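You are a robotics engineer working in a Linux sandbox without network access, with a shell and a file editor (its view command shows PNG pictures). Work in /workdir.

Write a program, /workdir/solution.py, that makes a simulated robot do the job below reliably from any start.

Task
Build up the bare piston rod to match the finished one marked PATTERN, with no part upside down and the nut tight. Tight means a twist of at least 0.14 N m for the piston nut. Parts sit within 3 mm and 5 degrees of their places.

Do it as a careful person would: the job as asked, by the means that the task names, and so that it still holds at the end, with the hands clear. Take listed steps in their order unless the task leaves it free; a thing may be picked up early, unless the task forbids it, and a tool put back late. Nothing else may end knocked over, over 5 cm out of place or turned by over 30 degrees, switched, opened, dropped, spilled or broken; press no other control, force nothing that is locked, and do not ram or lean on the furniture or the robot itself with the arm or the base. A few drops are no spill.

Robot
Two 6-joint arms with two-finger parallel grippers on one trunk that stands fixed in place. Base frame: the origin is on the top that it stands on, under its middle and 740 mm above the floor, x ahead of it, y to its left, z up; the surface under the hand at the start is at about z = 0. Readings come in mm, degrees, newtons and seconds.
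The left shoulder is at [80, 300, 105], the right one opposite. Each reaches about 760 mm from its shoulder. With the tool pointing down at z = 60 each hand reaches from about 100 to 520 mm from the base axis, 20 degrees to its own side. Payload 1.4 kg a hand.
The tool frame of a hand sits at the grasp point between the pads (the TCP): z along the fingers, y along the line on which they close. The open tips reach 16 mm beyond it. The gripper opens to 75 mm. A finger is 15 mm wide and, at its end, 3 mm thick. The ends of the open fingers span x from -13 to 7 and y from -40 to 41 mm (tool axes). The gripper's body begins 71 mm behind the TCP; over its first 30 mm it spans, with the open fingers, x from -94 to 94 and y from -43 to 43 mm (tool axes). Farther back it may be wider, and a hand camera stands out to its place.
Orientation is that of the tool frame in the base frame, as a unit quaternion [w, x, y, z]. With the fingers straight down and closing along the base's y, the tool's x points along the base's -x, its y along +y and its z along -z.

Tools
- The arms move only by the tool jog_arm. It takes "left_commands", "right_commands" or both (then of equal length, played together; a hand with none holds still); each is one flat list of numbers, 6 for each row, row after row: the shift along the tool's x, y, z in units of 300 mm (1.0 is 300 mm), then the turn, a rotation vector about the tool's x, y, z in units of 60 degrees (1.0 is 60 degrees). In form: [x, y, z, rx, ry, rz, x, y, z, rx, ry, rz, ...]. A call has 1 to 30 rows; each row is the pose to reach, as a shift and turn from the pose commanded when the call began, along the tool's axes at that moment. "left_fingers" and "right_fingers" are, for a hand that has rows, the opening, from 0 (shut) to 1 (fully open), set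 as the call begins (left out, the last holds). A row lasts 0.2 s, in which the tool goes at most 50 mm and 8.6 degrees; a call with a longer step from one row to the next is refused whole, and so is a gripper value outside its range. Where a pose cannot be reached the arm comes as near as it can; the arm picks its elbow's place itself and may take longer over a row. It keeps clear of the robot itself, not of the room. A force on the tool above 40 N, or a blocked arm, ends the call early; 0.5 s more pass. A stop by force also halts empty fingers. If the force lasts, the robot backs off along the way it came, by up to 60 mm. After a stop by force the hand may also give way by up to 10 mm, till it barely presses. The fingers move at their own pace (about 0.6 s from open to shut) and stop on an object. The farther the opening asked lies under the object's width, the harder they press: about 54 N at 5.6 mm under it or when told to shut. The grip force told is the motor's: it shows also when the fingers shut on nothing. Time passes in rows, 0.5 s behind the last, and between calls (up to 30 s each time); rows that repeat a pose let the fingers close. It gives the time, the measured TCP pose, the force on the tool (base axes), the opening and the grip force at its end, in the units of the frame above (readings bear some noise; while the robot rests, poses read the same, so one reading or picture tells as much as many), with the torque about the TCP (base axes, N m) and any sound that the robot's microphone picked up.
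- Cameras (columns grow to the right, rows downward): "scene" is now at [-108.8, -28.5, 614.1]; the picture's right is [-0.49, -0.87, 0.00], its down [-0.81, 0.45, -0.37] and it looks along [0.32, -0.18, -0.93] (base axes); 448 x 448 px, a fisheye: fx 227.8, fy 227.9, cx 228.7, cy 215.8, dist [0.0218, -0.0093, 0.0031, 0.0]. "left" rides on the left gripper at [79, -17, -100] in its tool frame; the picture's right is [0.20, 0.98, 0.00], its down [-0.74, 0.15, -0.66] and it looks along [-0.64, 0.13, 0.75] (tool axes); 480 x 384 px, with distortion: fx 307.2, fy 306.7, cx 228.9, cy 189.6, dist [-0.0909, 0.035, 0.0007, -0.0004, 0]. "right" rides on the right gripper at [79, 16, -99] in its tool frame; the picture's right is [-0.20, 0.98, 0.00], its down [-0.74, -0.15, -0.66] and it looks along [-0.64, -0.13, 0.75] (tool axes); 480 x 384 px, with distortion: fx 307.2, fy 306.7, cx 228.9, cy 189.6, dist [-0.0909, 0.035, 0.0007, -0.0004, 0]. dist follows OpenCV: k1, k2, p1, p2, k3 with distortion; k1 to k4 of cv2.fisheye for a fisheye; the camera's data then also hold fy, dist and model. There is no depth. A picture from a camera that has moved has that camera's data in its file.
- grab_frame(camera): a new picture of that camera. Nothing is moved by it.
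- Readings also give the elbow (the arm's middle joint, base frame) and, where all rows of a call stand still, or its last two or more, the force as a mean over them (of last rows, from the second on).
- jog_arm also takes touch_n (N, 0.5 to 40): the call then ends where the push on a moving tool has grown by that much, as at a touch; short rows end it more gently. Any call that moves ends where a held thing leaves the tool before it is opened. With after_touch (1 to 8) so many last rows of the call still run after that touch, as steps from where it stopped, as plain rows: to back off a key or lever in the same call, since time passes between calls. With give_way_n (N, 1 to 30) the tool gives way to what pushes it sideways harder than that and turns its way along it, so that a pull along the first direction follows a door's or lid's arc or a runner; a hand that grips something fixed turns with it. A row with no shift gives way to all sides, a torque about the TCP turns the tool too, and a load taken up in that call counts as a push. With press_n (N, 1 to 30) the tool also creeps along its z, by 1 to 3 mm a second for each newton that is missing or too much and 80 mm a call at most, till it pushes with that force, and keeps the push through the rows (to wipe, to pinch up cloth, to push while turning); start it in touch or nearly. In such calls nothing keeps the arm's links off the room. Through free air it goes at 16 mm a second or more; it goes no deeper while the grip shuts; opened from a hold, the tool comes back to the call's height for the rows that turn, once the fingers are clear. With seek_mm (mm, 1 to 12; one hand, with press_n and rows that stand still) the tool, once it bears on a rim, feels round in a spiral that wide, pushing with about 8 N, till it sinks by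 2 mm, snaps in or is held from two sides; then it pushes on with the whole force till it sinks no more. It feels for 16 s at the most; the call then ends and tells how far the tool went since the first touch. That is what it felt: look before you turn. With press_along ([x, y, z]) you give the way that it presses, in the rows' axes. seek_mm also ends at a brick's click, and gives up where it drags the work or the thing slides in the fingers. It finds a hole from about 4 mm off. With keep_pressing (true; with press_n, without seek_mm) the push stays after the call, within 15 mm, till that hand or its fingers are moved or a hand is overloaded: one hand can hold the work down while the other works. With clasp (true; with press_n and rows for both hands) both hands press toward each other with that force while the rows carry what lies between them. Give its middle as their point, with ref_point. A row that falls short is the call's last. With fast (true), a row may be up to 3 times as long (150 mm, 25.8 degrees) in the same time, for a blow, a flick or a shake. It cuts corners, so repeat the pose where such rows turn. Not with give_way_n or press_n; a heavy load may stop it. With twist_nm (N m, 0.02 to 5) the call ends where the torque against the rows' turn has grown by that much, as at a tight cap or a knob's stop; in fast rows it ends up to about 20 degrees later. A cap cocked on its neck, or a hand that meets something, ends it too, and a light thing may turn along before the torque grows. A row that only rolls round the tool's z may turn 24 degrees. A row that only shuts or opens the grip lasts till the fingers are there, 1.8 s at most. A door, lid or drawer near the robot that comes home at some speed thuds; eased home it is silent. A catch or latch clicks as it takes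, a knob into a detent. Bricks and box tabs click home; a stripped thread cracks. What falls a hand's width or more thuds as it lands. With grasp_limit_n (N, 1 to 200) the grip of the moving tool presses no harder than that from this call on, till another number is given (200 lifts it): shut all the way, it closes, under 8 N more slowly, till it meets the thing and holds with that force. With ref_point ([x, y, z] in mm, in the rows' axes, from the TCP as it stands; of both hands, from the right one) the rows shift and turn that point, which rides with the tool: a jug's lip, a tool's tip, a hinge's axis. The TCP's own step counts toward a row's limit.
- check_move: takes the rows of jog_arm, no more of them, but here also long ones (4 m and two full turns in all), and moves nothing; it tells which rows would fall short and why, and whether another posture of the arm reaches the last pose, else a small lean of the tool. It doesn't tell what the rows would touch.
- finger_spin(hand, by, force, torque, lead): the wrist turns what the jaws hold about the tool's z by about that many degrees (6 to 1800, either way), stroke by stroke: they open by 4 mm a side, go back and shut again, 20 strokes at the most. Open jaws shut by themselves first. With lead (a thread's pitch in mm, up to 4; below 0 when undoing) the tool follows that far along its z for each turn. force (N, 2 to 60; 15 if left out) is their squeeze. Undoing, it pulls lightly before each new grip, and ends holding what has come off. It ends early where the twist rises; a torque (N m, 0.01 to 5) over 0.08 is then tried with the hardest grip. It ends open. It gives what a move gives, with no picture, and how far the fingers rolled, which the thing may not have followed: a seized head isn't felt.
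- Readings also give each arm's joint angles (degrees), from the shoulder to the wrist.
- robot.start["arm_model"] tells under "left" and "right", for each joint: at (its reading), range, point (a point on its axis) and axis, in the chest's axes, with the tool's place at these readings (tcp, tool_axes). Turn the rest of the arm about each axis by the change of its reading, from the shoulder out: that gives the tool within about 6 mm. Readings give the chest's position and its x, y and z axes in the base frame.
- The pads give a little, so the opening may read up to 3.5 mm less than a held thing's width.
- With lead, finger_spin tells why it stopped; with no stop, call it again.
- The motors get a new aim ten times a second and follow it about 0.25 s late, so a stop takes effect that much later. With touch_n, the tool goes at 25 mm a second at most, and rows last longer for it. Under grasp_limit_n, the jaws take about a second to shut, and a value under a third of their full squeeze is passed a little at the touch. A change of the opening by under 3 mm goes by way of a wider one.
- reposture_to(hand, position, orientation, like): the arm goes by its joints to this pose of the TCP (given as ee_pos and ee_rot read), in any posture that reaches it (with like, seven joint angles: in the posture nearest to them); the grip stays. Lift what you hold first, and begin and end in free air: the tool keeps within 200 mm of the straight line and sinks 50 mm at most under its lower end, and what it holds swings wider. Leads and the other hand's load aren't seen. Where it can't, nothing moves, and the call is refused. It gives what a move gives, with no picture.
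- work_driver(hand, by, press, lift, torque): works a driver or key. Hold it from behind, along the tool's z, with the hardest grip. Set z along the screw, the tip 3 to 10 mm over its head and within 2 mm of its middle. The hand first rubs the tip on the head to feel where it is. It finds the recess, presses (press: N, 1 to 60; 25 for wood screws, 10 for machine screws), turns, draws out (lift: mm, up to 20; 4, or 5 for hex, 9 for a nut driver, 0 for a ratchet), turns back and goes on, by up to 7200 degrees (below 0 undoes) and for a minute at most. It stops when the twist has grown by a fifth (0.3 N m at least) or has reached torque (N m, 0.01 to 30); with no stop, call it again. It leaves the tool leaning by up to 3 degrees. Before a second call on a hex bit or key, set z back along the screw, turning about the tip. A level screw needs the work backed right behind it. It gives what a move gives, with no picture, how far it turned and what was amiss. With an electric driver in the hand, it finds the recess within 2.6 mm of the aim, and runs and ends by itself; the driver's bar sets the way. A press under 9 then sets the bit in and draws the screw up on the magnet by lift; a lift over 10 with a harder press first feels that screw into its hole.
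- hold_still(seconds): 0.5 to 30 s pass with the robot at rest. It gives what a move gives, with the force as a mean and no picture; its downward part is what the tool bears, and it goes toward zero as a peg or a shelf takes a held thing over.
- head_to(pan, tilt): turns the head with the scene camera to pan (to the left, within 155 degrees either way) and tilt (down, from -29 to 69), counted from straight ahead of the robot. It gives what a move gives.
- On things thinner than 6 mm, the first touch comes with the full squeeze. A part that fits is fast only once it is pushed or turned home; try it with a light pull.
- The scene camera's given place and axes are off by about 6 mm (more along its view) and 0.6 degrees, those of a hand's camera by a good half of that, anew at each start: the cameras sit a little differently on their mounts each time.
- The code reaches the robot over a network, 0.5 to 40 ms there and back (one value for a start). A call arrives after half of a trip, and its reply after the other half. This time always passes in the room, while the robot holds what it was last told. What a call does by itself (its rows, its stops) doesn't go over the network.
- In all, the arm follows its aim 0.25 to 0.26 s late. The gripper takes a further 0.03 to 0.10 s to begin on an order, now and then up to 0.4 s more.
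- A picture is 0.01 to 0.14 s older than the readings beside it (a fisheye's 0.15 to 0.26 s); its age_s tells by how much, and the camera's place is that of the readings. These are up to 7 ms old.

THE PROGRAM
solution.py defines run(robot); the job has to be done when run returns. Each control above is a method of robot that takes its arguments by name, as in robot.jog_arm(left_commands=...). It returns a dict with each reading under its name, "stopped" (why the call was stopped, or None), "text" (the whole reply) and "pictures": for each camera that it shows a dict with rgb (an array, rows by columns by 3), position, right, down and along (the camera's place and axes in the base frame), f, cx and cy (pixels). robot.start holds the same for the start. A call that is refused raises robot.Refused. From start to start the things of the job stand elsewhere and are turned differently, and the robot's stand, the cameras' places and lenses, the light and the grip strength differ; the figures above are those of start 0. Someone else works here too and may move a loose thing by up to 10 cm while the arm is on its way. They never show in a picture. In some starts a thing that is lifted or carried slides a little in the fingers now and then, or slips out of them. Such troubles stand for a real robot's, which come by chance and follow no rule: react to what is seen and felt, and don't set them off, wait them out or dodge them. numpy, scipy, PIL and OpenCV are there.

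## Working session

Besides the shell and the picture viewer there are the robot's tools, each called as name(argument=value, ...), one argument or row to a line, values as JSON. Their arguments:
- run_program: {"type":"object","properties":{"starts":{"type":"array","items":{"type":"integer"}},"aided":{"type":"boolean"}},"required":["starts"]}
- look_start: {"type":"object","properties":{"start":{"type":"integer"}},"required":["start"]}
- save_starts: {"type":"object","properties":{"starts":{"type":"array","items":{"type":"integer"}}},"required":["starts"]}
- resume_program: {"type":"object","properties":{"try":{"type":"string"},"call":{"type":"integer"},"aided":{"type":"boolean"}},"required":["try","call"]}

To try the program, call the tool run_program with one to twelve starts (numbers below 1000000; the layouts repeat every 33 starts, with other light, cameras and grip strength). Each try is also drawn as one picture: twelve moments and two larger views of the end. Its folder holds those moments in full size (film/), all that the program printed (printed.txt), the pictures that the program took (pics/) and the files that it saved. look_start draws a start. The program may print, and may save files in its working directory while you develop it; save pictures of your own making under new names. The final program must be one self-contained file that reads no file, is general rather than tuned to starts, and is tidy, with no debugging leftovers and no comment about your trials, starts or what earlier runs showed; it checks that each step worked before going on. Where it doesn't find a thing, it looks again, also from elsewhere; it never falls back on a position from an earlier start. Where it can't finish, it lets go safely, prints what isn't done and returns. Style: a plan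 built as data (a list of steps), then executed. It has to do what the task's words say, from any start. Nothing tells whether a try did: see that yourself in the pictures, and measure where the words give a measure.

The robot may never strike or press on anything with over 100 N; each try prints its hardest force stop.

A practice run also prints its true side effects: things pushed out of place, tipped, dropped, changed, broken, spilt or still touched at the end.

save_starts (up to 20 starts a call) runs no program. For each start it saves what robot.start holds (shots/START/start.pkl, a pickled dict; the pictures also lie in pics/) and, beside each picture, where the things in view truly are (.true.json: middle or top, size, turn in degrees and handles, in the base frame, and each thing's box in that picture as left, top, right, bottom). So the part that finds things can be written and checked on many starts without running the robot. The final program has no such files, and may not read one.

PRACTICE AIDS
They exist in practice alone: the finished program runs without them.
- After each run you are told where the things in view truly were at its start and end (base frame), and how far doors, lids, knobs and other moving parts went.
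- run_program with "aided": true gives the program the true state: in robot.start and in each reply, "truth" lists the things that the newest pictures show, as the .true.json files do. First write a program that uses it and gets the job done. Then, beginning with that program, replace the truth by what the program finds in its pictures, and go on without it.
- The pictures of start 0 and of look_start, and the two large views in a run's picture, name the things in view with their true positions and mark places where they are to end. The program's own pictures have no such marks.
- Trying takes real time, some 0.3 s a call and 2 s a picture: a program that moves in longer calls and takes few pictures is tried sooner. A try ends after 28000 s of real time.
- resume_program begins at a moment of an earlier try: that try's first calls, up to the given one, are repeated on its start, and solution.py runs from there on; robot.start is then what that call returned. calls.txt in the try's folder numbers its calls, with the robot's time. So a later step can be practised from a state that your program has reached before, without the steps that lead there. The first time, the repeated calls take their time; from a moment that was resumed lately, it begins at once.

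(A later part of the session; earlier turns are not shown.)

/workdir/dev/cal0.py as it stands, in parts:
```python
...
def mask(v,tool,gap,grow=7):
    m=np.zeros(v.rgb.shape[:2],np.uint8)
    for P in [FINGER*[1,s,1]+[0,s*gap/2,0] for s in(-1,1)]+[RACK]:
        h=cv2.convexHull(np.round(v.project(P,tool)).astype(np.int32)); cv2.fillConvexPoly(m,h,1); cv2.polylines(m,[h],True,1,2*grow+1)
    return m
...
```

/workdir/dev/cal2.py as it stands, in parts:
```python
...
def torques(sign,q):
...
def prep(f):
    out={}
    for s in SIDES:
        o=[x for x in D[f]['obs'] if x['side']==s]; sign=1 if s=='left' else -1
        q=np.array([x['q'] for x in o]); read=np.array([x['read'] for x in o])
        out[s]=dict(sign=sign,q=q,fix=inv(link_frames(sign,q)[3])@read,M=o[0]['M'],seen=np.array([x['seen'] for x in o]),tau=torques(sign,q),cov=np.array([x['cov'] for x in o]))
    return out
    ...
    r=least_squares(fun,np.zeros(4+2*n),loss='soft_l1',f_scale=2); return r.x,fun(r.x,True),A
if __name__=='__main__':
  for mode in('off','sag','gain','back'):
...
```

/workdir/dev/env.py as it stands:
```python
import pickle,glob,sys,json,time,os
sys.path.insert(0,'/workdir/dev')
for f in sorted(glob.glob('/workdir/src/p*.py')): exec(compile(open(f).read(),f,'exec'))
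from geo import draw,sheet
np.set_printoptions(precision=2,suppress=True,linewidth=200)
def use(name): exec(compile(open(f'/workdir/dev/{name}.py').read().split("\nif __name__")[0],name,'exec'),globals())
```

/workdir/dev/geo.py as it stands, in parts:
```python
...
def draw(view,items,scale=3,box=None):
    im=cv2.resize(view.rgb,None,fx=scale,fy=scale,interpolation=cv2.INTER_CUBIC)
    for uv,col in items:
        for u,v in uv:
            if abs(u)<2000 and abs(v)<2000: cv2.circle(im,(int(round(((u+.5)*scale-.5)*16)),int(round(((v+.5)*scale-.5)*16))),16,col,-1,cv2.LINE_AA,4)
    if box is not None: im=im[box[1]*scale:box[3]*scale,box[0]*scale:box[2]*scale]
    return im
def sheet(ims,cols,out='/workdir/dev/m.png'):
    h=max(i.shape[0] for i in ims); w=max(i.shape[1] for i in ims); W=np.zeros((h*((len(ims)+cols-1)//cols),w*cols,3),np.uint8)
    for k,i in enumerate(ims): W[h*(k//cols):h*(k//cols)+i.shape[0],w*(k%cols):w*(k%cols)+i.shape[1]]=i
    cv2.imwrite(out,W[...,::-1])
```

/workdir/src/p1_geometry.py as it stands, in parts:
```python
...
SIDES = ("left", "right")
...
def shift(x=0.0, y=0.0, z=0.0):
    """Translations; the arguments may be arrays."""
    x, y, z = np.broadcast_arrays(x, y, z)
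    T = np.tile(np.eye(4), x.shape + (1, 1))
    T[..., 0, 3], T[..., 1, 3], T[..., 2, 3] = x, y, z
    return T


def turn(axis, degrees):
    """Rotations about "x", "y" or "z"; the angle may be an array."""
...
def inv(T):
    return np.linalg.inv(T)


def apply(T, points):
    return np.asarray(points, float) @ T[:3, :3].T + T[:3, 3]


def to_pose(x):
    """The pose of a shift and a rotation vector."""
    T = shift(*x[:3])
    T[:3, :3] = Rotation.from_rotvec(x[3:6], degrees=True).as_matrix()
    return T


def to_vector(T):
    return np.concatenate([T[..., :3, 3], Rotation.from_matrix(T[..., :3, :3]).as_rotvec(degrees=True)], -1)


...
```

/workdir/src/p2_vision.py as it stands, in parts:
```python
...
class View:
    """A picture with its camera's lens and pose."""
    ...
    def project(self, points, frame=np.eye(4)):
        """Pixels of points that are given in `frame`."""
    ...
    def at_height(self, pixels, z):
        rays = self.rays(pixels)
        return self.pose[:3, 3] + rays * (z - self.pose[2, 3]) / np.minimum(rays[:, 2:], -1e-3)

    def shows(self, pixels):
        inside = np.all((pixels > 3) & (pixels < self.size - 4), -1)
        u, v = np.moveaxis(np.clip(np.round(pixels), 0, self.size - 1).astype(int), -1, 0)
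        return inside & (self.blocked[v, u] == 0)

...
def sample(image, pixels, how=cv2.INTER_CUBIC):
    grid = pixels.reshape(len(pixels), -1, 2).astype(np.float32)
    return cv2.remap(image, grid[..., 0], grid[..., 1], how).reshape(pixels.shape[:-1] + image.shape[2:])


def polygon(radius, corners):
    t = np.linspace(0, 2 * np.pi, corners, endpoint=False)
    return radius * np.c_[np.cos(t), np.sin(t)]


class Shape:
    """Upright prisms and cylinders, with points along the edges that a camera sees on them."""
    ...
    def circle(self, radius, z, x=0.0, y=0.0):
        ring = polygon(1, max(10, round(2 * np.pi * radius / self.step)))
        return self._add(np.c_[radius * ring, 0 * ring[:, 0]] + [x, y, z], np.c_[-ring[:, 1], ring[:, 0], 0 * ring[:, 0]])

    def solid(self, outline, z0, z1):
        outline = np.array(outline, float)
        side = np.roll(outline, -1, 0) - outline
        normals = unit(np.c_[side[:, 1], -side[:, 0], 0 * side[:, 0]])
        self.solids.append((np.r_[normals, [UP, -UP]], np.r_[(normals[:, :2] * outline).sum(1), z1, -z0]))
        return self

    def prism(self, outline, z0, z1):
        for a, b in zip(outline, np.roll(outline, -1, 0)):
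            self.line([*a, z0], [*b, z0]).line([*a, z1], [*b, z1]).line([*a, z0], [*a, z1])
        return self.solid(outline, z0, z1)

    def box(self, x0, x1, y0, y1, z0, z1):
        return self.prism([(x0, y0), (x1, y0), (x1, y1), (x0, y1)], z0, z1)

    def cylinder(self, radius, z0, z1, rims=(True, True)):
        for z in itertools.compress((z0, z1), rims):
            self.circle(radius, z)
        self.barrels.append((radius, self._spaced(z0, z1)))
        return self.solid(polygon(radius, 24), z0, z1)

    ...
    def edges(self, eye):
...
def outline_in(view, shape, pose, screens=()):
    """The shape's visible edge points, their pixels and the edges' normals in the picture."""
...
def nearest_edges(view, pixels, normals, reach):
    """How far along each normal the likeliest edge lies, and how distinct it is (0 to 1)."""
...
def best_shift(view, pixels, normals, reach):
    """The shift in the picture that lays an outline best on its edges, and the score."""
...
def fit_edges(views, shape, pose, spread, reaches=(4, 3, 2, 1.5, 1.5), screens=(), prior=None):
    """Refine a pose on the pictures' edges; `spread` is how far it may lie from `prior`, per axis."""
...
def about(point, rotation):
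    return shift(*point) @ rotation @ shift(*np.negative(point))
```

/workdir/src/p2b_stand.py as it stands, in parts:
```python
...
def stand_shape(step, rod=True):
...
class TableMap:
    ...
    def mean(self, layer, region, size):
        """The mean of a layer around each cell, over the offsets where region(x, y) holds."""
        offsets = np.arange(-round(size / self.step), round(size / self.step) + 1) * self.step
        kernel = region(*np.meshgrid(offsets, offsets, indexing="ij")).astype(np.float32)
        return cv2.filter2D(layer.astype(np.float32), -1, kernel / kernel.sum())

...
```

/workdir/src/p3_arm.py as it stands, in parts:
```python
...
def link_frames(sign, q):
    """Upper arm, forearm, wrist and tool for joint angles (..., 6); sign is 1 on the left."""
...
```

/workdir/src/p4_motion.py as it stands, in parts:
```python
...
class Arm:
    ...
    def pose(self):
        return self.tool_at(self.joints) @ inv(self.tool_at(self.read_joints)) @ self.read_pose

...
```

View /workdir/dev/m.png

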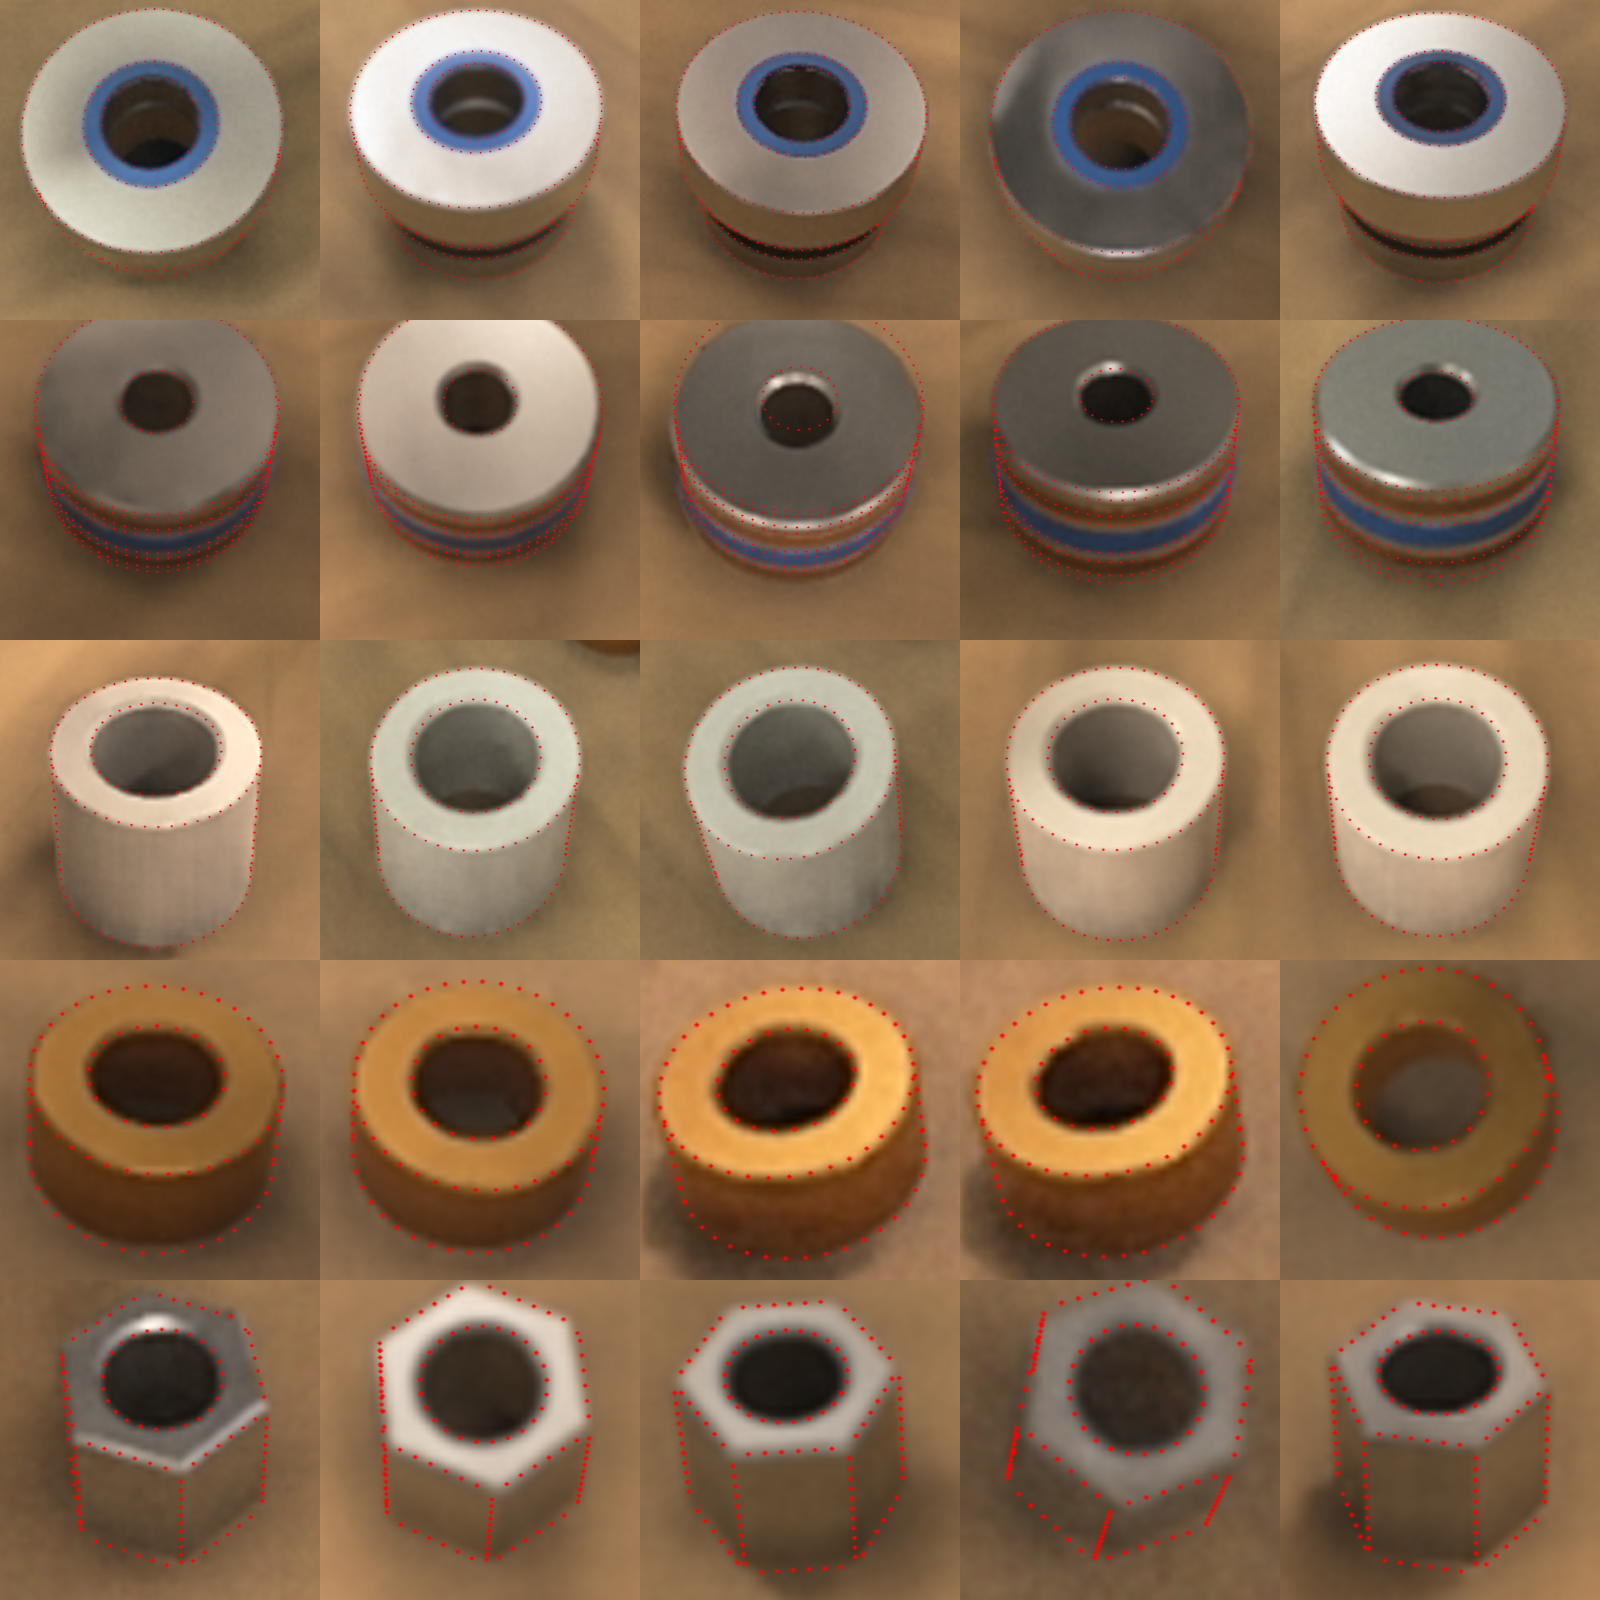

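```bash
cd /workdir && cat > dev/t17.py <<'EOF'
exec(open('/workdir/dev/env.py').read()); use('cal2')
O=pickle.load(open('dev/views.pkl','rb'))
def ring(R,h,b,extra=()):
    s=Shape(2).cylinder(R,0,h).circle(b,h)
    for r,z in extra: s.circle(r,z)
    return s
hexa=lambda R: polygon(R,6)@turn('z',30)[:2,:2].T
SH={'cylinder gland':Shape(2).cylinder(27,22,36).cylinder(23,0,22,(1,0)).circle(10.2,36).circle(14,36),'banded piston':ring(23,26,6.9,[(23,9),(23,17)]),'stop tube':ring(17,30,10.6),'cushion ring':ring(12.8,12,6.85),'piston nut':Shape(1.5).prism(hexa(10.9),0,18).circle(5.9,18)}
obs={}
for o in O:
    L=None
    for t in o['truth'] or []:
        S=SH[t['name']]; v=View(o['pic'],o['tool']@o['M']); v.blocked=mask(v,o['tool'],75,8); P=shift(*t['centre'][:2])@turn('z',t['yaw'])
        if np.linalg.norm(v.pose[:3,3]-t['centre'])>300 or not v.shows(outline_in(v,S,P)[1]).all(): continue
        _,px,n=outline_in(v,S,P); dd,s=best_shift(v,px,n,20); c=v.at_height(px.mean(0)+[[0,0],dd],20); P1=shift(*(c[1]-c[0]))@P
        F=fit_edges([v],S,P1,(5,5,.1,.3,.3,5),(3,2,1.5,1.5)); F2=fit_edges([v],S,F.pose,(5,5,8,.3,.3,5),(1.5,1.5,1.5))
        if F.quality>.55: obs.setdefault(o['f'],[]).append(dict(side=o['side'],i=o['i'],true=P[:3,3],est=F.pose[:3,3],z=F2.pose[2,3],name=t['name'],h=t['size'][2],ray=inv(v.pose)[:3]@F.pose@[0,0,t['size'][2],1]))
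pickle.dump(obs,open('dev/partobs.pkl','wb'))
for f,ob in obs.items():
    A=np.array([o['true'] for o in ob]); B=np.array([o['est'] for o in ob])
    r=least_squares(lambda x:(apply(shift(x[0],x[1])@about([330,0,0],turn('z',x[2])),A)-B)[:,:2].ravel(),np.zeros(3)); e=r.fun.reshape(-1,2)
    print(f[9:-8].ljust(8),r.x,'rms',np.sqrt((e**2).mean()).round(1),'max',np.abs(e).max().round(1),[e[[o['side']==s for o in ob]].mean(0) for s in SIDES],'z',np.median([o['z'] for o in ob]).round(1),np.std([o['z'] for o in ob]).round(1))
EOF
python3 dev/t17.py
```

```text
start12  [-2.95 -2.18 -0.93] rms 1.2 max 3.1 [array([-0.39, -1.12]), array([0.24, 0.69])] z -1.7 1.1
start18  [ 2.73 -2.45 -0.37] rms 1.9 max 5.9 [array([-0.4 , -0.76]), array([0.3 , 0.57])] z -2.1 1.7
start2   [ 3.17 -6.34 -0.98] rms 1.6 max 3.9 [array([ 0.19, -2.27]), array([-0.09,  1.01])] z -2.5 1.0
start21  [ 2.84 -6.1  -1.18] rms 1.5 max 3.7 [array([ 0.03, -1.54]), array([-0.01,  0.7 ])] z -1.1 1.2
start23  [4.16 2.   0.2 ] rms 1.9 max 4.8 [array([ 0.18, -1.05]), array([-0.18,  1.05])] z -1.2 1.1
start24  [  7.04 -11.12  -1.84] rms 1.2 max 3.6 [array([ 0.08, -0.02]), array([-0.15,  0.04])] z -1.5 1.2
start27  [ 7.9  -0.67  0.3 ] rms 1.5 max 4.1 [array([ 0.15, -0.22]), array([-0.13,  0.2 ])] z -1.3 1.4
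start28  [2.59 4.27 0.81] rms 1.4 max 2.9 [array([-0.26, -0.91]), array([0.3 , 1.04])] z -2.0 0.8
start31  [5.96 1.24 0.45] rms 1.8 max 5.4 [array([-0.07, -0.41]), array([0.89, 5.38])] z -1.3 1.7
start5   [-11.54   5.24   0.8 ] rms 1.6 max 4.3 [array([ 0.31, -2.11]), array([-0.14,  0.98])] z -1.4 1.4
```

```bash
cd /workdir && cat > dev/t18.py <<'EOF'
exec(open('/workdir/dev/env.py').read()); use('cal2')
from scipy.sparse import lil_matrix
PO=pickle.load(open('dev/partobs.pkl','rb')); cal=pickle.load(open('dev/cal.pkl','rb')); F=list(PO); AA={}
for f in F:
    A=prep(f); L=pickle.load(open(f,'rb'))['log']
    for s in SIDES:
        ob=[o for o in PO[f] if o['side']==s]; q=np.array([rq(L[o['i']]['r'],s) for o in ob]); sign=A[s]['sign']
        A[s]['p']=dict(q=q,fix=inv(link_frames(sign,q)[3])@np.array([rp(L[o['i']]['r'],s) for o in ob]),tau=torques(sign,q),ray=np.array([o['ray'] for o in ob]),top=np.array([np.r_[o['true'][:2],o['h']] for o in ob]))
    AA[f]=A
NG=20; NP=7+24+12
def one(f,g,x,raw=False):
    st=D[f]['stand']@shift(x[0],x[1],x[3])@turn('z',x[2]); R=[];Q=[];pr=[x[3:4]/.01]
    for k,s in enumerate(SIDES):
        a=AA[f][s]; p=x[7+12*k:19+12*k]; sg=x[31+6*k:37+6*k]
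        err=lambda q,tau:p[:6]+(g[:6]+sg)*tau+g[6:12]*np.tanh(tau/[1,.3,.3,.1,.05,.02])
        base=shift(g[13],g[14]*a['sign'],g[15]); M=a['M']@to_pose(p[6:])
        seen=a['seen'].copy(); seen[:,:3,3]*=1+g[12]/100
        T=base@link_frames(a['sign'],a['q']+err(a['q'],a['tau']))[3]@a['fix']@M@seen; R.append(to_vector(inv(st@C)@T@C))
        b=a['p']; T=base@link_frames(a['sign'],b['q']+err(b['q'],b['tau']))[3]@b['fix']@M; top=apply(shift(x[4],x[5])@about([330,0,0],turn('z',x[6])),b['top'])
        c=np.einsum('nij,nj->ni',inv(T)[:,:3],np.c_[top,np.ones(len(top))]); Q.append((c[:,:2]/c[:,2:]-b['ray'][:,:2]/b['ray'][:,2:])*c[:,2:])
        pr+=[p/np.r_[[3]*6,[3]*3,[.4]*3],sg/SG]
    if raw: return np.vstack(R),np.vstack(Q)
    return np.concatenate([(np.vstack(R)/W).ravel(),np.vstack(Q).ravel()/.6]+pr+[x[4:7]/RG])
for name,free,SG,RG in (('none',[],1e-3,[20,20,3]),('sag',[1,2,3,4,5],1e-3,[20,20,3]),('sag+scale',[1,2,3,4,5,12],1e-3,[20,20,3]),('all',[1,2,3,4,5,7,8,9,10,11,12,13,14,15],1e-3,[20,20,3]),('all+own',[1,2,3,4,5,7,8,9,10,11,12,13,14,15],np.array([.01,.02,.1,.2,.3,.5]),[20,20,3]),('norigid',[1,2,3,4,5,7,8,9,10,11,12,13,14,15],1e-3,[.01,.01,.001])):
    g=np.zeros(NG); X={f:np.r_[cal[f]['x'][:4],0,0,0,cal[f]['x'][4:],np.zeros(12)] for f in F}
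    for it in range(4):
        N=len(free)+NP*len(F); H=np.zeros((N,N)); b=np.zeros(N); cost=0
        for n,f in enumerate(F):
            r=one(f,g,X[f]); J=np.array([(one(f,g+1e-3*np.eye(NG)[j],X[f])-r)/1e-3 for j in free]+[(one(f,g,X[f]+1e-4*e)-r)/1e-4 for e in np.eye(NP)]).T
            w=1/np.sqrt(1+(r/2)**2); w[-43:]=1; idx=np.r_[np.arange(len(free)),len(free)+n*NP+np.arange(NP)].astype(int); H[np.ix_(idx,idx)]+=J.T@(J*w[:,None]); b[idx]-=J.T@(w*r); cost+=(w*r*r).sum()
        dx=np.linalg.solve(H+1e-3*np.eye(N),b); g[free]+=dx[:len(free)]
        for n,f in enumerate(F): X[f]+=dx[len(free)+n*NP:][:NP]
    R,Q=map(np.vstack,zip(*[one(f,g,X[f],True) for f in F])); print(name,round(cost),'g',g[:16],'\n   ',np.sqrt((R**2).mean(0)),R.mean(0),np.sqrt((Q**2).mean(0)))
    if name in('all',): 
        for f in F: print('     ',X[f][4:7],X[f][7:19],X[f][19:31])
EOF
python3 dev/t18.py
```

```text
none 2252 g [0. 0. 0. 0. 0. 0. 0. 0. 0. 0. 0. 0. 0. 0. 0. 0.] 
    [0.81 0.62 0.64 0.38 0.36 0.2 ] [-0.   -0.    0.11  0.04  0.24  0.  ] [0.74 0.96]
sag 2084 g [0.   0.03 0.03 0.35 0.79 2.3  0.   0.   0.   0.   0.   0.   0.   0.   0.   0.  ] 
    [0.73 0.61 0.63 0.37 0.36 0.18] [ 0.01 -0.    0.06  0.04  0.23  0.  ] [0.64 0.83]
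sag+scale 2082 g [ 0.    0.03  0.02  0.36  0.8   2.31  0.    0.    0.    0.    0.    0.   -0.1   0.    0.    0.  ] 
    [0.72 0.6  0.64 0.37 0.36 0.18] [ 0.01 -0.    0.07  0.04  0.23  0.  ] [0.64 0.83]
all 1918 g [ 0.    0.03  0.02  0.16 -0.14  3.54  0.    0.3  -0.19  0.13  0.1  -0.02 -0.15 -0.78 -0.26 -2.77] 
    [0.68 0.6  0.55 0.37 0.35 0.19] [ 0.01 -0.01  0.06  0.05  0.21  0.  ] [0.57 0.8 ]
      [-3.95 -2.17 -0.74] [ 1.59 -0.78  0.11 -0.54  1.2  -4.67  3.62 -2.11 -1.47 -0.47  0.52  0.39] [-0.17 -0.45  0.18  0.92  0.86 -1.3  -1.88  1.65  5.15 -0.38 -0.49 -0.33]
      [ 0.83 -2.65 -0.29] [-0.27  0.16  0.1  -0.65 -1.27 -0.79 -0.51 -0.17  6.76 -0.64  0.26  0.26] [-0.37 -0.73 -0.17  0.01  0.19 -1.27  0.7  -4.16  4.99 -0.55  0.04 -0.03]
      [ 1.85 -5.4  -1.08] [ 1.32 -0.4  -0.49 -1.65 -0.08 -3.19 -5.11 -0.69  1.47 -0.8   0.14  0.45] [ 0.25 -0.55 -0.09  0.56  3.07  1.59 -1.59  3.63  0.5  -0.41 -0.26 -0.08]
      [ 0.95 -5.04 -0.72] [ 1.43 -0.01 -0.04 -2.46  0.69 -2.59 -0.49  1.63 -2.35 -0.64  0.47  0.49] [-0.64 -0.95  0.05  0.68  1.15 -0.61 -0.58 -0.26  3.52 -0.4  -0.19 -0.15]
      [1.99 2.9  0.14] [ 0.36 -0.38 -0.32 -0.76  0.66 -3.27 -0.46 -1.28  1.64  0.06  0.41  0.46] [-0.09 -0.37  0.02 -1.02 -1.05 -0.02  1.25  1.76 -3.59 -0.41 -0.37 -0.36]
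      [  4.89 -11.35  -1.95] [ 2.04 -0.81 -0.33 -3.62  0.09 -2.96  4.26 -1.46  2.35 -0.67  0.34  0.17] [-2.17 -0.47  0.19  1.12  0.63  0.77  0.9  -2.58 -0.7  -0.34  0.09  0.05]
      [6.22 0.61 0.2 ] [-0.97 -0.31  0.45 -1.13 -1.38  0.67  3.22  2.18  3.48 -0.35  0.08 -0.11] [-0.16 -0.42 -0.77 -0.96 -0.94 -4.37 -2.06  0.19  4.32 -0.63  0.15  0.15]
      [1.53 4.61 0.83] [-1.21 -0.59  0.15  0.35  0.13  1.98  0.02  3.08 -1.38 -0.4   0.28  0.2 ] [ 0.37 -0.37 -0.17 -1.49 -1.46 -0.76  0.12  0.41 -0.13 -0.54 -0.01 -0.01]
      [3.56 0.18 0.44] [ 0.07 -0.49 -0.26 -0.41  1.38  3.29 -0.97  1.21  1.2  -0.38  0.45  0.35] [ 0.45 -0.36  0.42 -1.99  0.89 -1.38  1.87 -3.23 -1.34 -0.29 -0.02 -0.17]
      [-14.66   4.09   0.68] [ 0.52 -0.24  0.7   3.    2.49 -0.28 -3.1  -0.75 -2.83 -0.06  0.44  0.55] [ 0.31 -0.56  0.32  2.25 -1.46 -2.41  2.01 -3.13  6.81 -0.74 -0.49 -0.58]
all+own 1875 g [ 0.    0.03  0.03  0.15 -0.17  3.71  0.    0.28 -0.26  0.14  0.1  -0.03 -0.17 -0.89 -0.22 -2.91] 
    [0.67 0.58 0.54 0.37 0.35 0.18] [ 0.01 -0.    0.06  0.05  0.21  0.  ] [0.53 0.76]
norigid 3348 g [ 0.    0.03  0.04  0.12 -0.36  4.18  0.    0.25 -0.49  0.08  0.12 -0.04 -0.35 -1.41  0.06 -3.85] 
    [0.78 0.73 1.16 0.39 0.37 0.19] [ 0.02 -0.02  0.06  0.07  0.2   0.  ] [1.55 2.04]
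```

```bash
cd /workdir && cat > dev/t19.py <<'EOF'
exec(open('/workdir/dev/env.py').read()); use('cal0')
O=[o for o in pickle.load(open('dev/views.pkl','rb')) if o['tag']=='stand' and o['f'][9:-8] in('start18','start27','start31')]
O.sort(key=lambda o:np.linalg.norm((o['tool']@o['M'])[:3,3]-o['stand'][:3,3]-[0,0,60])); ims=[]; S=stand_shape(2.5)
for o in O[:4]:
    v=View(o['pic'],o['tool']@o['M']); v.blocked=mask(v,o['tool'],75,6); F=fit_edges([v],S,o['stand'],(5,5,5,2,2,2)); px=outline_in(v,S,F.pose)[1]
    c=int(px[:,0].mean()); y0=max(int(px[:,1].min())-4,0); ims.append(draw(v,[(px,(255,0,0))],5,(max(c-50,0),y0,c+50,min(y0+330,384)))[::-1,::-1])
sheet(ims,4)
EOF
python3 dev/t19.py
```

```text
(no output)
```

View /workdir/dev/m.png

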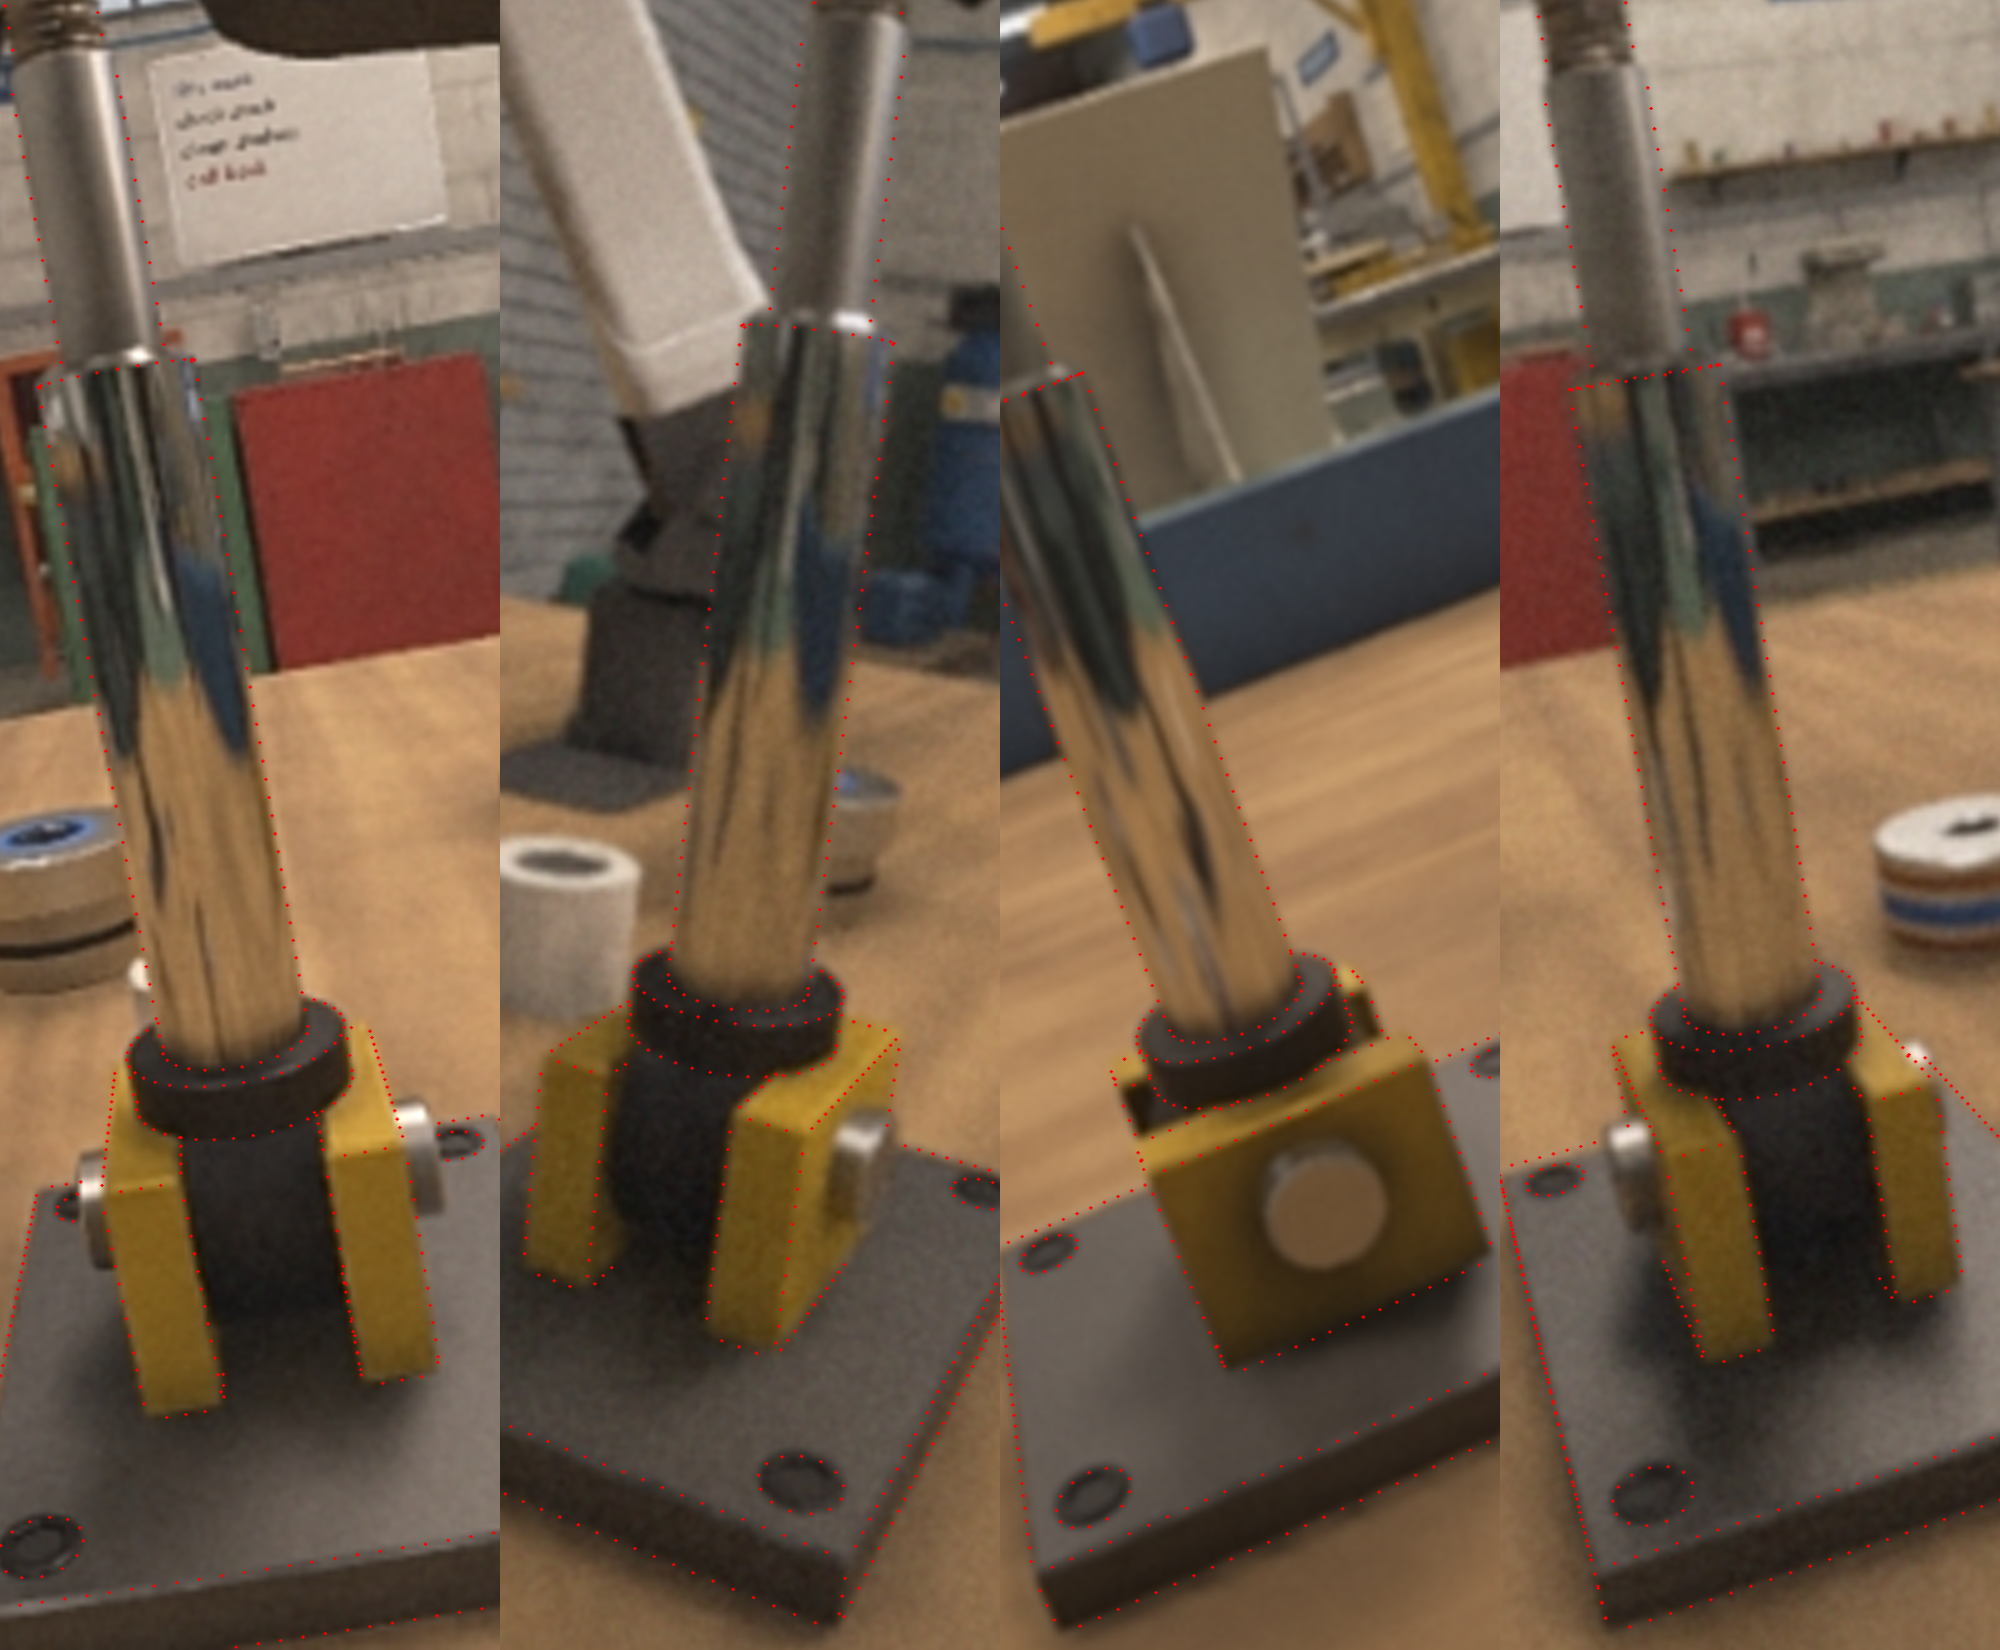

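```bash
cd /workdir
cat > dev/t20.py <<'EOF'
exec(open('/workdir/dev/env.py').read()); use('cal2')
cal=pickle.load(open('dev/cal.pkl','rb'))
names='px py pz pz0 c1 c2 cy cz bx by br bz kr k0 k1 r1 sh r2 tf r3 top'.split()
def mk(d,step=3):
    px,py,pz,pz0,c1,c2,cy,cz,bx,by,br,bz,kr,k0,k1,r1,sh,r2,tf,r3,top=d
    s=Shape(step).box(-px,px,-py,py,pz0,pz).box(-c2,-c1,-cy,cy,pz,cz).box(c1,c2,-cy,cy,pz,cz)
    for x,y in itertools.product((-bx,bx),(-by,by)): s.circle(br,bz,x,y)
    s.solid([(-9,-15),(9,-15),(9,15),(-9,15)],11,43).solid([(-24,-7),(24,-7),(24,7),(-24,7)],19,33)
    return s.cylinder(kr,k0,k1).cylinder(r1,k1,sh).cylinder(r2,sh,tf,(0,1)).cylinder(r3,tf,top,(0,1))
d=np.array([40,50,9.6,0,9,19,20,41.7,31,41,5,9.8,14.8,43.8,51.1,9.9,140,6.5,178,5.5,194.])
VS=[o for o in pickle.load(open('dev/views.pkl','rb')) if o['tag']=='stand']
Ls={f:pickle.load(open(f,'rb')) for f in D}
for o in VS:
    r=Ls[o['f']]['log'][o['i']]['r']; o['q']=rq(r,o['side']); o['read']=rp(r,o['side']); o['sign']=1 if o['side']=='left' else -1; o['tau']=torques(o['sign'],o['q']); o['M0']=[x for x in D[o['f']]['obs'] if x['side']==o['side']][0]['M']
del Ls
SAG=np.array([0,.03,.03,.35,.8,2.3]); X={f:np.r_[cal[f]['x'][:3],cal[f]['x'][4:]] for f in D}
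def predicted(o,x,sag=SAG):
    p=x[3:15] if o['sign']>0 else x[15:]; cam=link_frames(o['sign'],o['q']+p[:6]+sag*o['tau'])[3]@inv(link_frames(o['sign'],o['q'])[3])@o['read']@o['M0']@to_pose(p[6:])
    return inv(cam)@D[o['f']]['stand']@shift(x[0],x[1])@turn('z',x[2])
FLOOR=np.diag(np.array([.5,.5,.5,.1,.1,.1])**2)
def solve(obs,x0,sag=SAG):
    fun=lambda x:np.concatenate([o['Wt']@to_vector(inv(o['seen'])@predicted(o,x,sag)) for o in obs]+[x/np.r_[20,20,3,np.tile([1.5,.7,.7,2,2,3,3,3,3,.4,.4,.4],2)]])
    r=least_squares(fun,x0); return r.x,2*r.cost
if __name__=='__main__':
  for it in range(3):
    S=mk(d); Sd=[mk(d+1e-3*e) for e in np.eye(len(d))]; H=np.eye(len(d))*1.; g=np.zeros(len(d))
    for o in VS:
        v=View(o['pic'],np.eye(4)); v.blocked=mask(v,inv(o['M']),75,7); P=predicted(o,X[o['f']]); F=fit_edges([v],S,P,(30,30,30,8,8,8),(3,2,1.5,1.5)); o['seen']=F.pose; o['cov']=F.covariance; o['Wt']=np.linalg.cholesky(inv(F.covariance*1.0+FLOOR)).T
        pts,px,n=outline_in(v,S,F.pose); off,w=nearest_edges(v,px,n,1.5); w=w/(1+(off/.5)**2)**2*v.shows(px); J=np.zeros((len(px),len(d)+6)); eye=apply(inv(F.pose),[0,0,0])
        for j,s in enumerate(Sd):
            p2=s.edges(eye)[0]
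            if len(p2)==len(px): J[:,j]=np.clip(((v.project(p2,F.pose)-px)*n).sum(1)/1e-3,-5,5)
        for j,e in enumerate(np.eye(6)): J[:,len(d)+j]=((v.project(pts,F.pose@to_pose(.01*e))-px)*n).sum(1)/.01
        A=J.T@(J*w[:,None]); b=J.T@(w*off); k=len(d); Pi=inv(FLOOR); A[k:,k:]+=Pi; b[k:]+=Pi@to_vector(inv(F.pose)@P); K=A[:k,k:]@inv(A[k:,k:]); H+=A[:k,:k]-K@A[k:,:k]; g+=b[:k]-K@b[k:]
    cost=0
    for f in D: X[f],c=solve([o for o in VS if o['f']==f],X[f]); cost+=c
    R=np.array([to_vector(inv(o['seen']@C)@predicted(o,X[o['f']])@C) for o in VS]); print(it,round(cost),R.std(0),R.mean(0),np.sqrt(np.diag(np.mean([o['cov'] for o in VS],0))))
    print('  mean',np.mean([X[f][3:15] for f in D],0),np.mean([X[f][15:] for f in D],0))
    H[3,3]+=1e5; d=d+np.linalg.solve(H,g); print('  ',dict(zip(names,d.round(2).tolist())),flush=True)
  print('std',np.std([X[f][3:] for f in D],0))
  pickle.dump((X,[{k:v for k,v in o.items() if k!='pic'} for o in VS]),open('dev/t20.pkl','wb'))
EOF
time python3 dev/t20.py
```

```text
0 10127 [1.76 1.77 1.32 1.19 0.99 0.52] [-0.03  0.03 -0.12 -0.08  0.08 -0.02] [0.42 0.49 0.4  0.37 0.32 0.32]
  mean [ 0.67 -0.27  0.71 -1.12  0.48 -1.18  0.14 -2.84 -1.42 -0.75  0.21  0.22] [-0.21 -0.33  0.65 -0.11  0.2  -0.43  0.75 -2.87  0.29 -0.62 -0.24 -0.25]
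   {'px': 39.88, 'py': 49.87, 'pz': 8.79, 'pz0': -0.01, 'c1': 8.99, 'c2': 18.92, 'cy': 19.96, 'cz': 41.27, 'bx': 30.94, 'by': 40.94, 'br': 4.96, 'bz': 9.26, 'kr': 14.75, 'k0': 43.48, 'k1': 50.67, 'r1': 9.88, 'sh': 139.32, 'r2': 6.48, 'tf': 177.02, 'r3': 5.47, 'top': 193.09}
1 7818 [1.71 1.64 0.96 0.87 0.78 0.43] [-0.18  0.02 -0.04 -0.05 -0.1   0.01] [0.35 0.4  0.31 0.29 0.26 0.27]
  mean [ 0.66 -0.26  0.63 -1.16  0.52 -1.1  -0.   -1.79  0.31 -0.53  0.24  0.25] [-0.35 -0.39  0.55 -0.1   0.16 -0.56  0.51 -3.57  1.69 -0.63 -0.19 -0.21]
   {'px': 40.09, 'py': 50.2, 'pz': 8.47, 'pz0': -0.01, 'c1': 9.04, 'c2': 18.98, 'cy': 20.04, 'cz': 41.21, 'bx': 31.12, 'by': 41.18, 'br': 4.97, 'bz': 9.17, 'kr': 14.84, 'k0': 43.48, 'k1': 50.64, 'r1': 9.93, 'sh': 139.62, 'r2': 6.53, 'tf': 177.44, 'r3': 5.53, 'top': 193.54}
2 5447 [1.36 1.31 0.88 0.68 0.55 0.35] [-0.13  0.05  0.   -0.06 -0.09 -0.02] [0.32 0.37 0.3  0.26 0.23 0.25]
  mean [ 0.59 -0.2   0.45 -1.07  0.54 -1.12  0.01 -1.53  0.4  -0.45  0.26  0.26] [-0.3  -0.23  0.24  0.05  0.22 -0.57  0.14 -3.18  1.67 -0.52 -0.18 -0.17]
   {'px': 40.0, 'py': 50.11, 'pz': 8.43, 'pz0': -0.01, 'c1': 9.01, 'c2': 18.91, 'cy': 19.97, 'cz': 41.18, 'bx': 31.05, 'by': 41.11, 'br': 4.96, 'bz': 9.3, 'kr': 14.81, 'k0': 43.47, 'k1': 50.55, 'r1': 9.92, 'sh': 139.42, 'r2': 6.52, 'tf': 177.08, 'r3': 5.54, 'top': 193.18}
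std [0.96 0.33 0.89 1.91 1.29 2.33 3.75 1.57 3.45 0.41 0.17 0.22 0.75 0.43 0.97 1.5  1.5  2.03 1.22 2.86 3.74 0.3  0.24 0.23]
real	1m17.089s
user	1m16.201s
sys	0m0.381s
```

```bash
cd /workdir && python3 - <<'EOF'
s=open('dev/t20.py').read()
s=s.replace("  for it in range(3):\n","  for o in VS:\n    e=[x for x in D[o['f']]['obs'] if x['i']==o['i']][0]; o['seen']=e['seen']; o['Wt']=np.linalg.cholesky(inv(e['cov']+FLOOR)).T\n  print(sum(solve([o for o in VS if o['f']==f],X[f],0*SAG)[1] for f in D))\n  for f in D: X[f],c=solve([o for o in VS if o['f']==f],X[f]); print(round(c),end=' ')\n  for it in range(3):\n")
s=s.replace("(3,2,1.5,1.5))","(4,3,2,1.5,1.5))")
open('dev/t20.py','w').write(s)
EOF
time python3 dev/t20.py
```

```text
2665.178577068061
230 218 162 255 164 306 209 224 212 165 274 224 0 2698 [0.72 0.64 0.69 0.32 0.25 0.18] [-0.12  0.02  0.03 -0.04 -0.16 -0.01] [0.27 0.34 0.28 0.23 0.19 0.21]
  mean [ 0.42 -0.01 -0.18 -0.63  0.51 -1.25 -0.21 -2.13  1.71 -0.49  0.23  0.24] [-0.39 -0.06 -0.3   0.4   0.3  -0.7  -0.12 -3.59  3.07 -0.53 -0.13 -0.12]
   {'px': 39.92, 'py': 49.94, 'pz': 9.45, 'pz0': -0.0, 'c1': 8.99, 'c2': 18.92, 'cy': 19.96, 'cz': 41.76, 'bx': 31.03, 'by': 41.08, 'br': 5.0, 'bz': 9.92, 'kr': 14.79, 'k0': 43.94, 'k1': 51.14, 'r1': 9.9, 'sh': 140.11, 'r2': 6.49, 'tf': 177.88, 'r3': 5.52, 'top': 193.96}
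1 2534 [0.69 0.61 0.68 0.27 0.23 0.18] [-0.11  0.01  0.02 -0.03 -0.14 -0.  ] [0.26 0.33 0.27 0.22 0.18 0.21]
  mean [ 0.42  0.02 -0.19 -0.63  0.52 -1.25 -0.19 -1.57  2.04 -0.39  0.23  0.24] [-0.4  -0.05 -0.3   0.39  0.3  -0.7  -0.06 -3.17  3.31 -0.45 -0.13 -0.13]
   {'px': 39.91, 'py': 49.97, 'pz': 9.34, 'pz0': -0.0, 'c1': 8.99, 'c2': 18.89, 'cy': 19.97, 'cz': 41.79, 'bx': 31.06, 'by': 41.14, 'br': 5.0, 'bz': 9.97, 'kr': 14.81, 'k0': 44.01, 'k1': 51.16, 'r1': 9.91, 'sh': 140.21, 'r2': 6.5, 'tf': 177.91, 'r3': 5.54, 'top': 194.09}
2 2482 [0.69 0.6  0.67 0.26 0.22 0.18] [-0.11  0.01  0.02 -0.02 -0.14 -0.  ] [0.26 0.32 0.27 0.22 0.18 0.21]
  mean [ 0.43  0.03 -0.2  -0.63  0.52 -1.25 -0.18 -1.26  2.01 -0.34  0.23  0.24] [-0.41 -0.05 -0.31  0.4   0.3  -0.7  -0.05 -2.94  3.25 -0.4  -0.14 -0.13]
   {'px': 39.88, 'py': 49.95, 'pz': 9.24, 'pz0': -0.0, 'c1': 8.98, 'c2': 18.87, 'cy': 19.96, 'cz': 41.78, 'bx': 31.05, 'by': 41.13, 'br': 5.0, 'bz': 9.98, 'kr': 14.8, 'k0': 44.02, 'k1': 51.13, 'r1': 9.91, 'sh': 140.17, 'r2': 6.5, 'tf': 177.77, 'r3': 5.55, 'top': 194.03}
std [1.   0.28 0.35 1.64 1.26 2.34 2.92 1.54 3.11 0.24 0.16 0.15 0.72 0.21 0.42 1.46 1.5  1.92 1.33 2.75 3.14 0.19 0.23 0.22]
real	1m41.550s
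user	1m41.057s
sys	0m0.269s
```

```bash
cd /workdir && cat > dev/t21.py <<'EOF'
exec(open('/workdir/dev/env.py').read())
cal=pickle.load(open('dev/cal.pkl','rb')); rows={}
for f in cal:
    L=pickle.load(open(f,'rb')); l=L['log'][1]; v=View(l['pic'])
    for t in l['truth'] or []:
        c=np.array(t['centre']); g=np.arange(-60,61,1.); x,y=np.meshgrid(c[0]-g,c[1]-g,indexing='ij')
        rows.setdefault(t['name'],[]).append(cv2.resize(sample(v.rgb,v.project(np.dstack([x,y,np.full_like(x,t['size'][2])]))),None,fx=1.5,fy=1.5))
print({k:len(v) for k,v in rows.items()})
sheet(sum([(v+[v[0]*0]*10)[:10] for v in rows.values()],[]),10)
L=pickle.load(open('runs/008_start21/log.pkl','rb')); v=View(L['log'][1]['pic']); x,y=np.meshgrid(np.arange(760,-120,-1.),np.arange(700,-760,-1.),indexing='ij')
im=cv2.imread('dev/m.png')[...,::-1]; top=sample(v.rgb,v.project(np.dstack([x,y,0*x+15])))
sheet([im,top],1)
EOF
python3 dev/t21.py
```

```text
{'cylinder gland': 10, 'stop tube': 10, 'banded piston': 10, 'cushion ring': 9, 'piston nut': 8}
```

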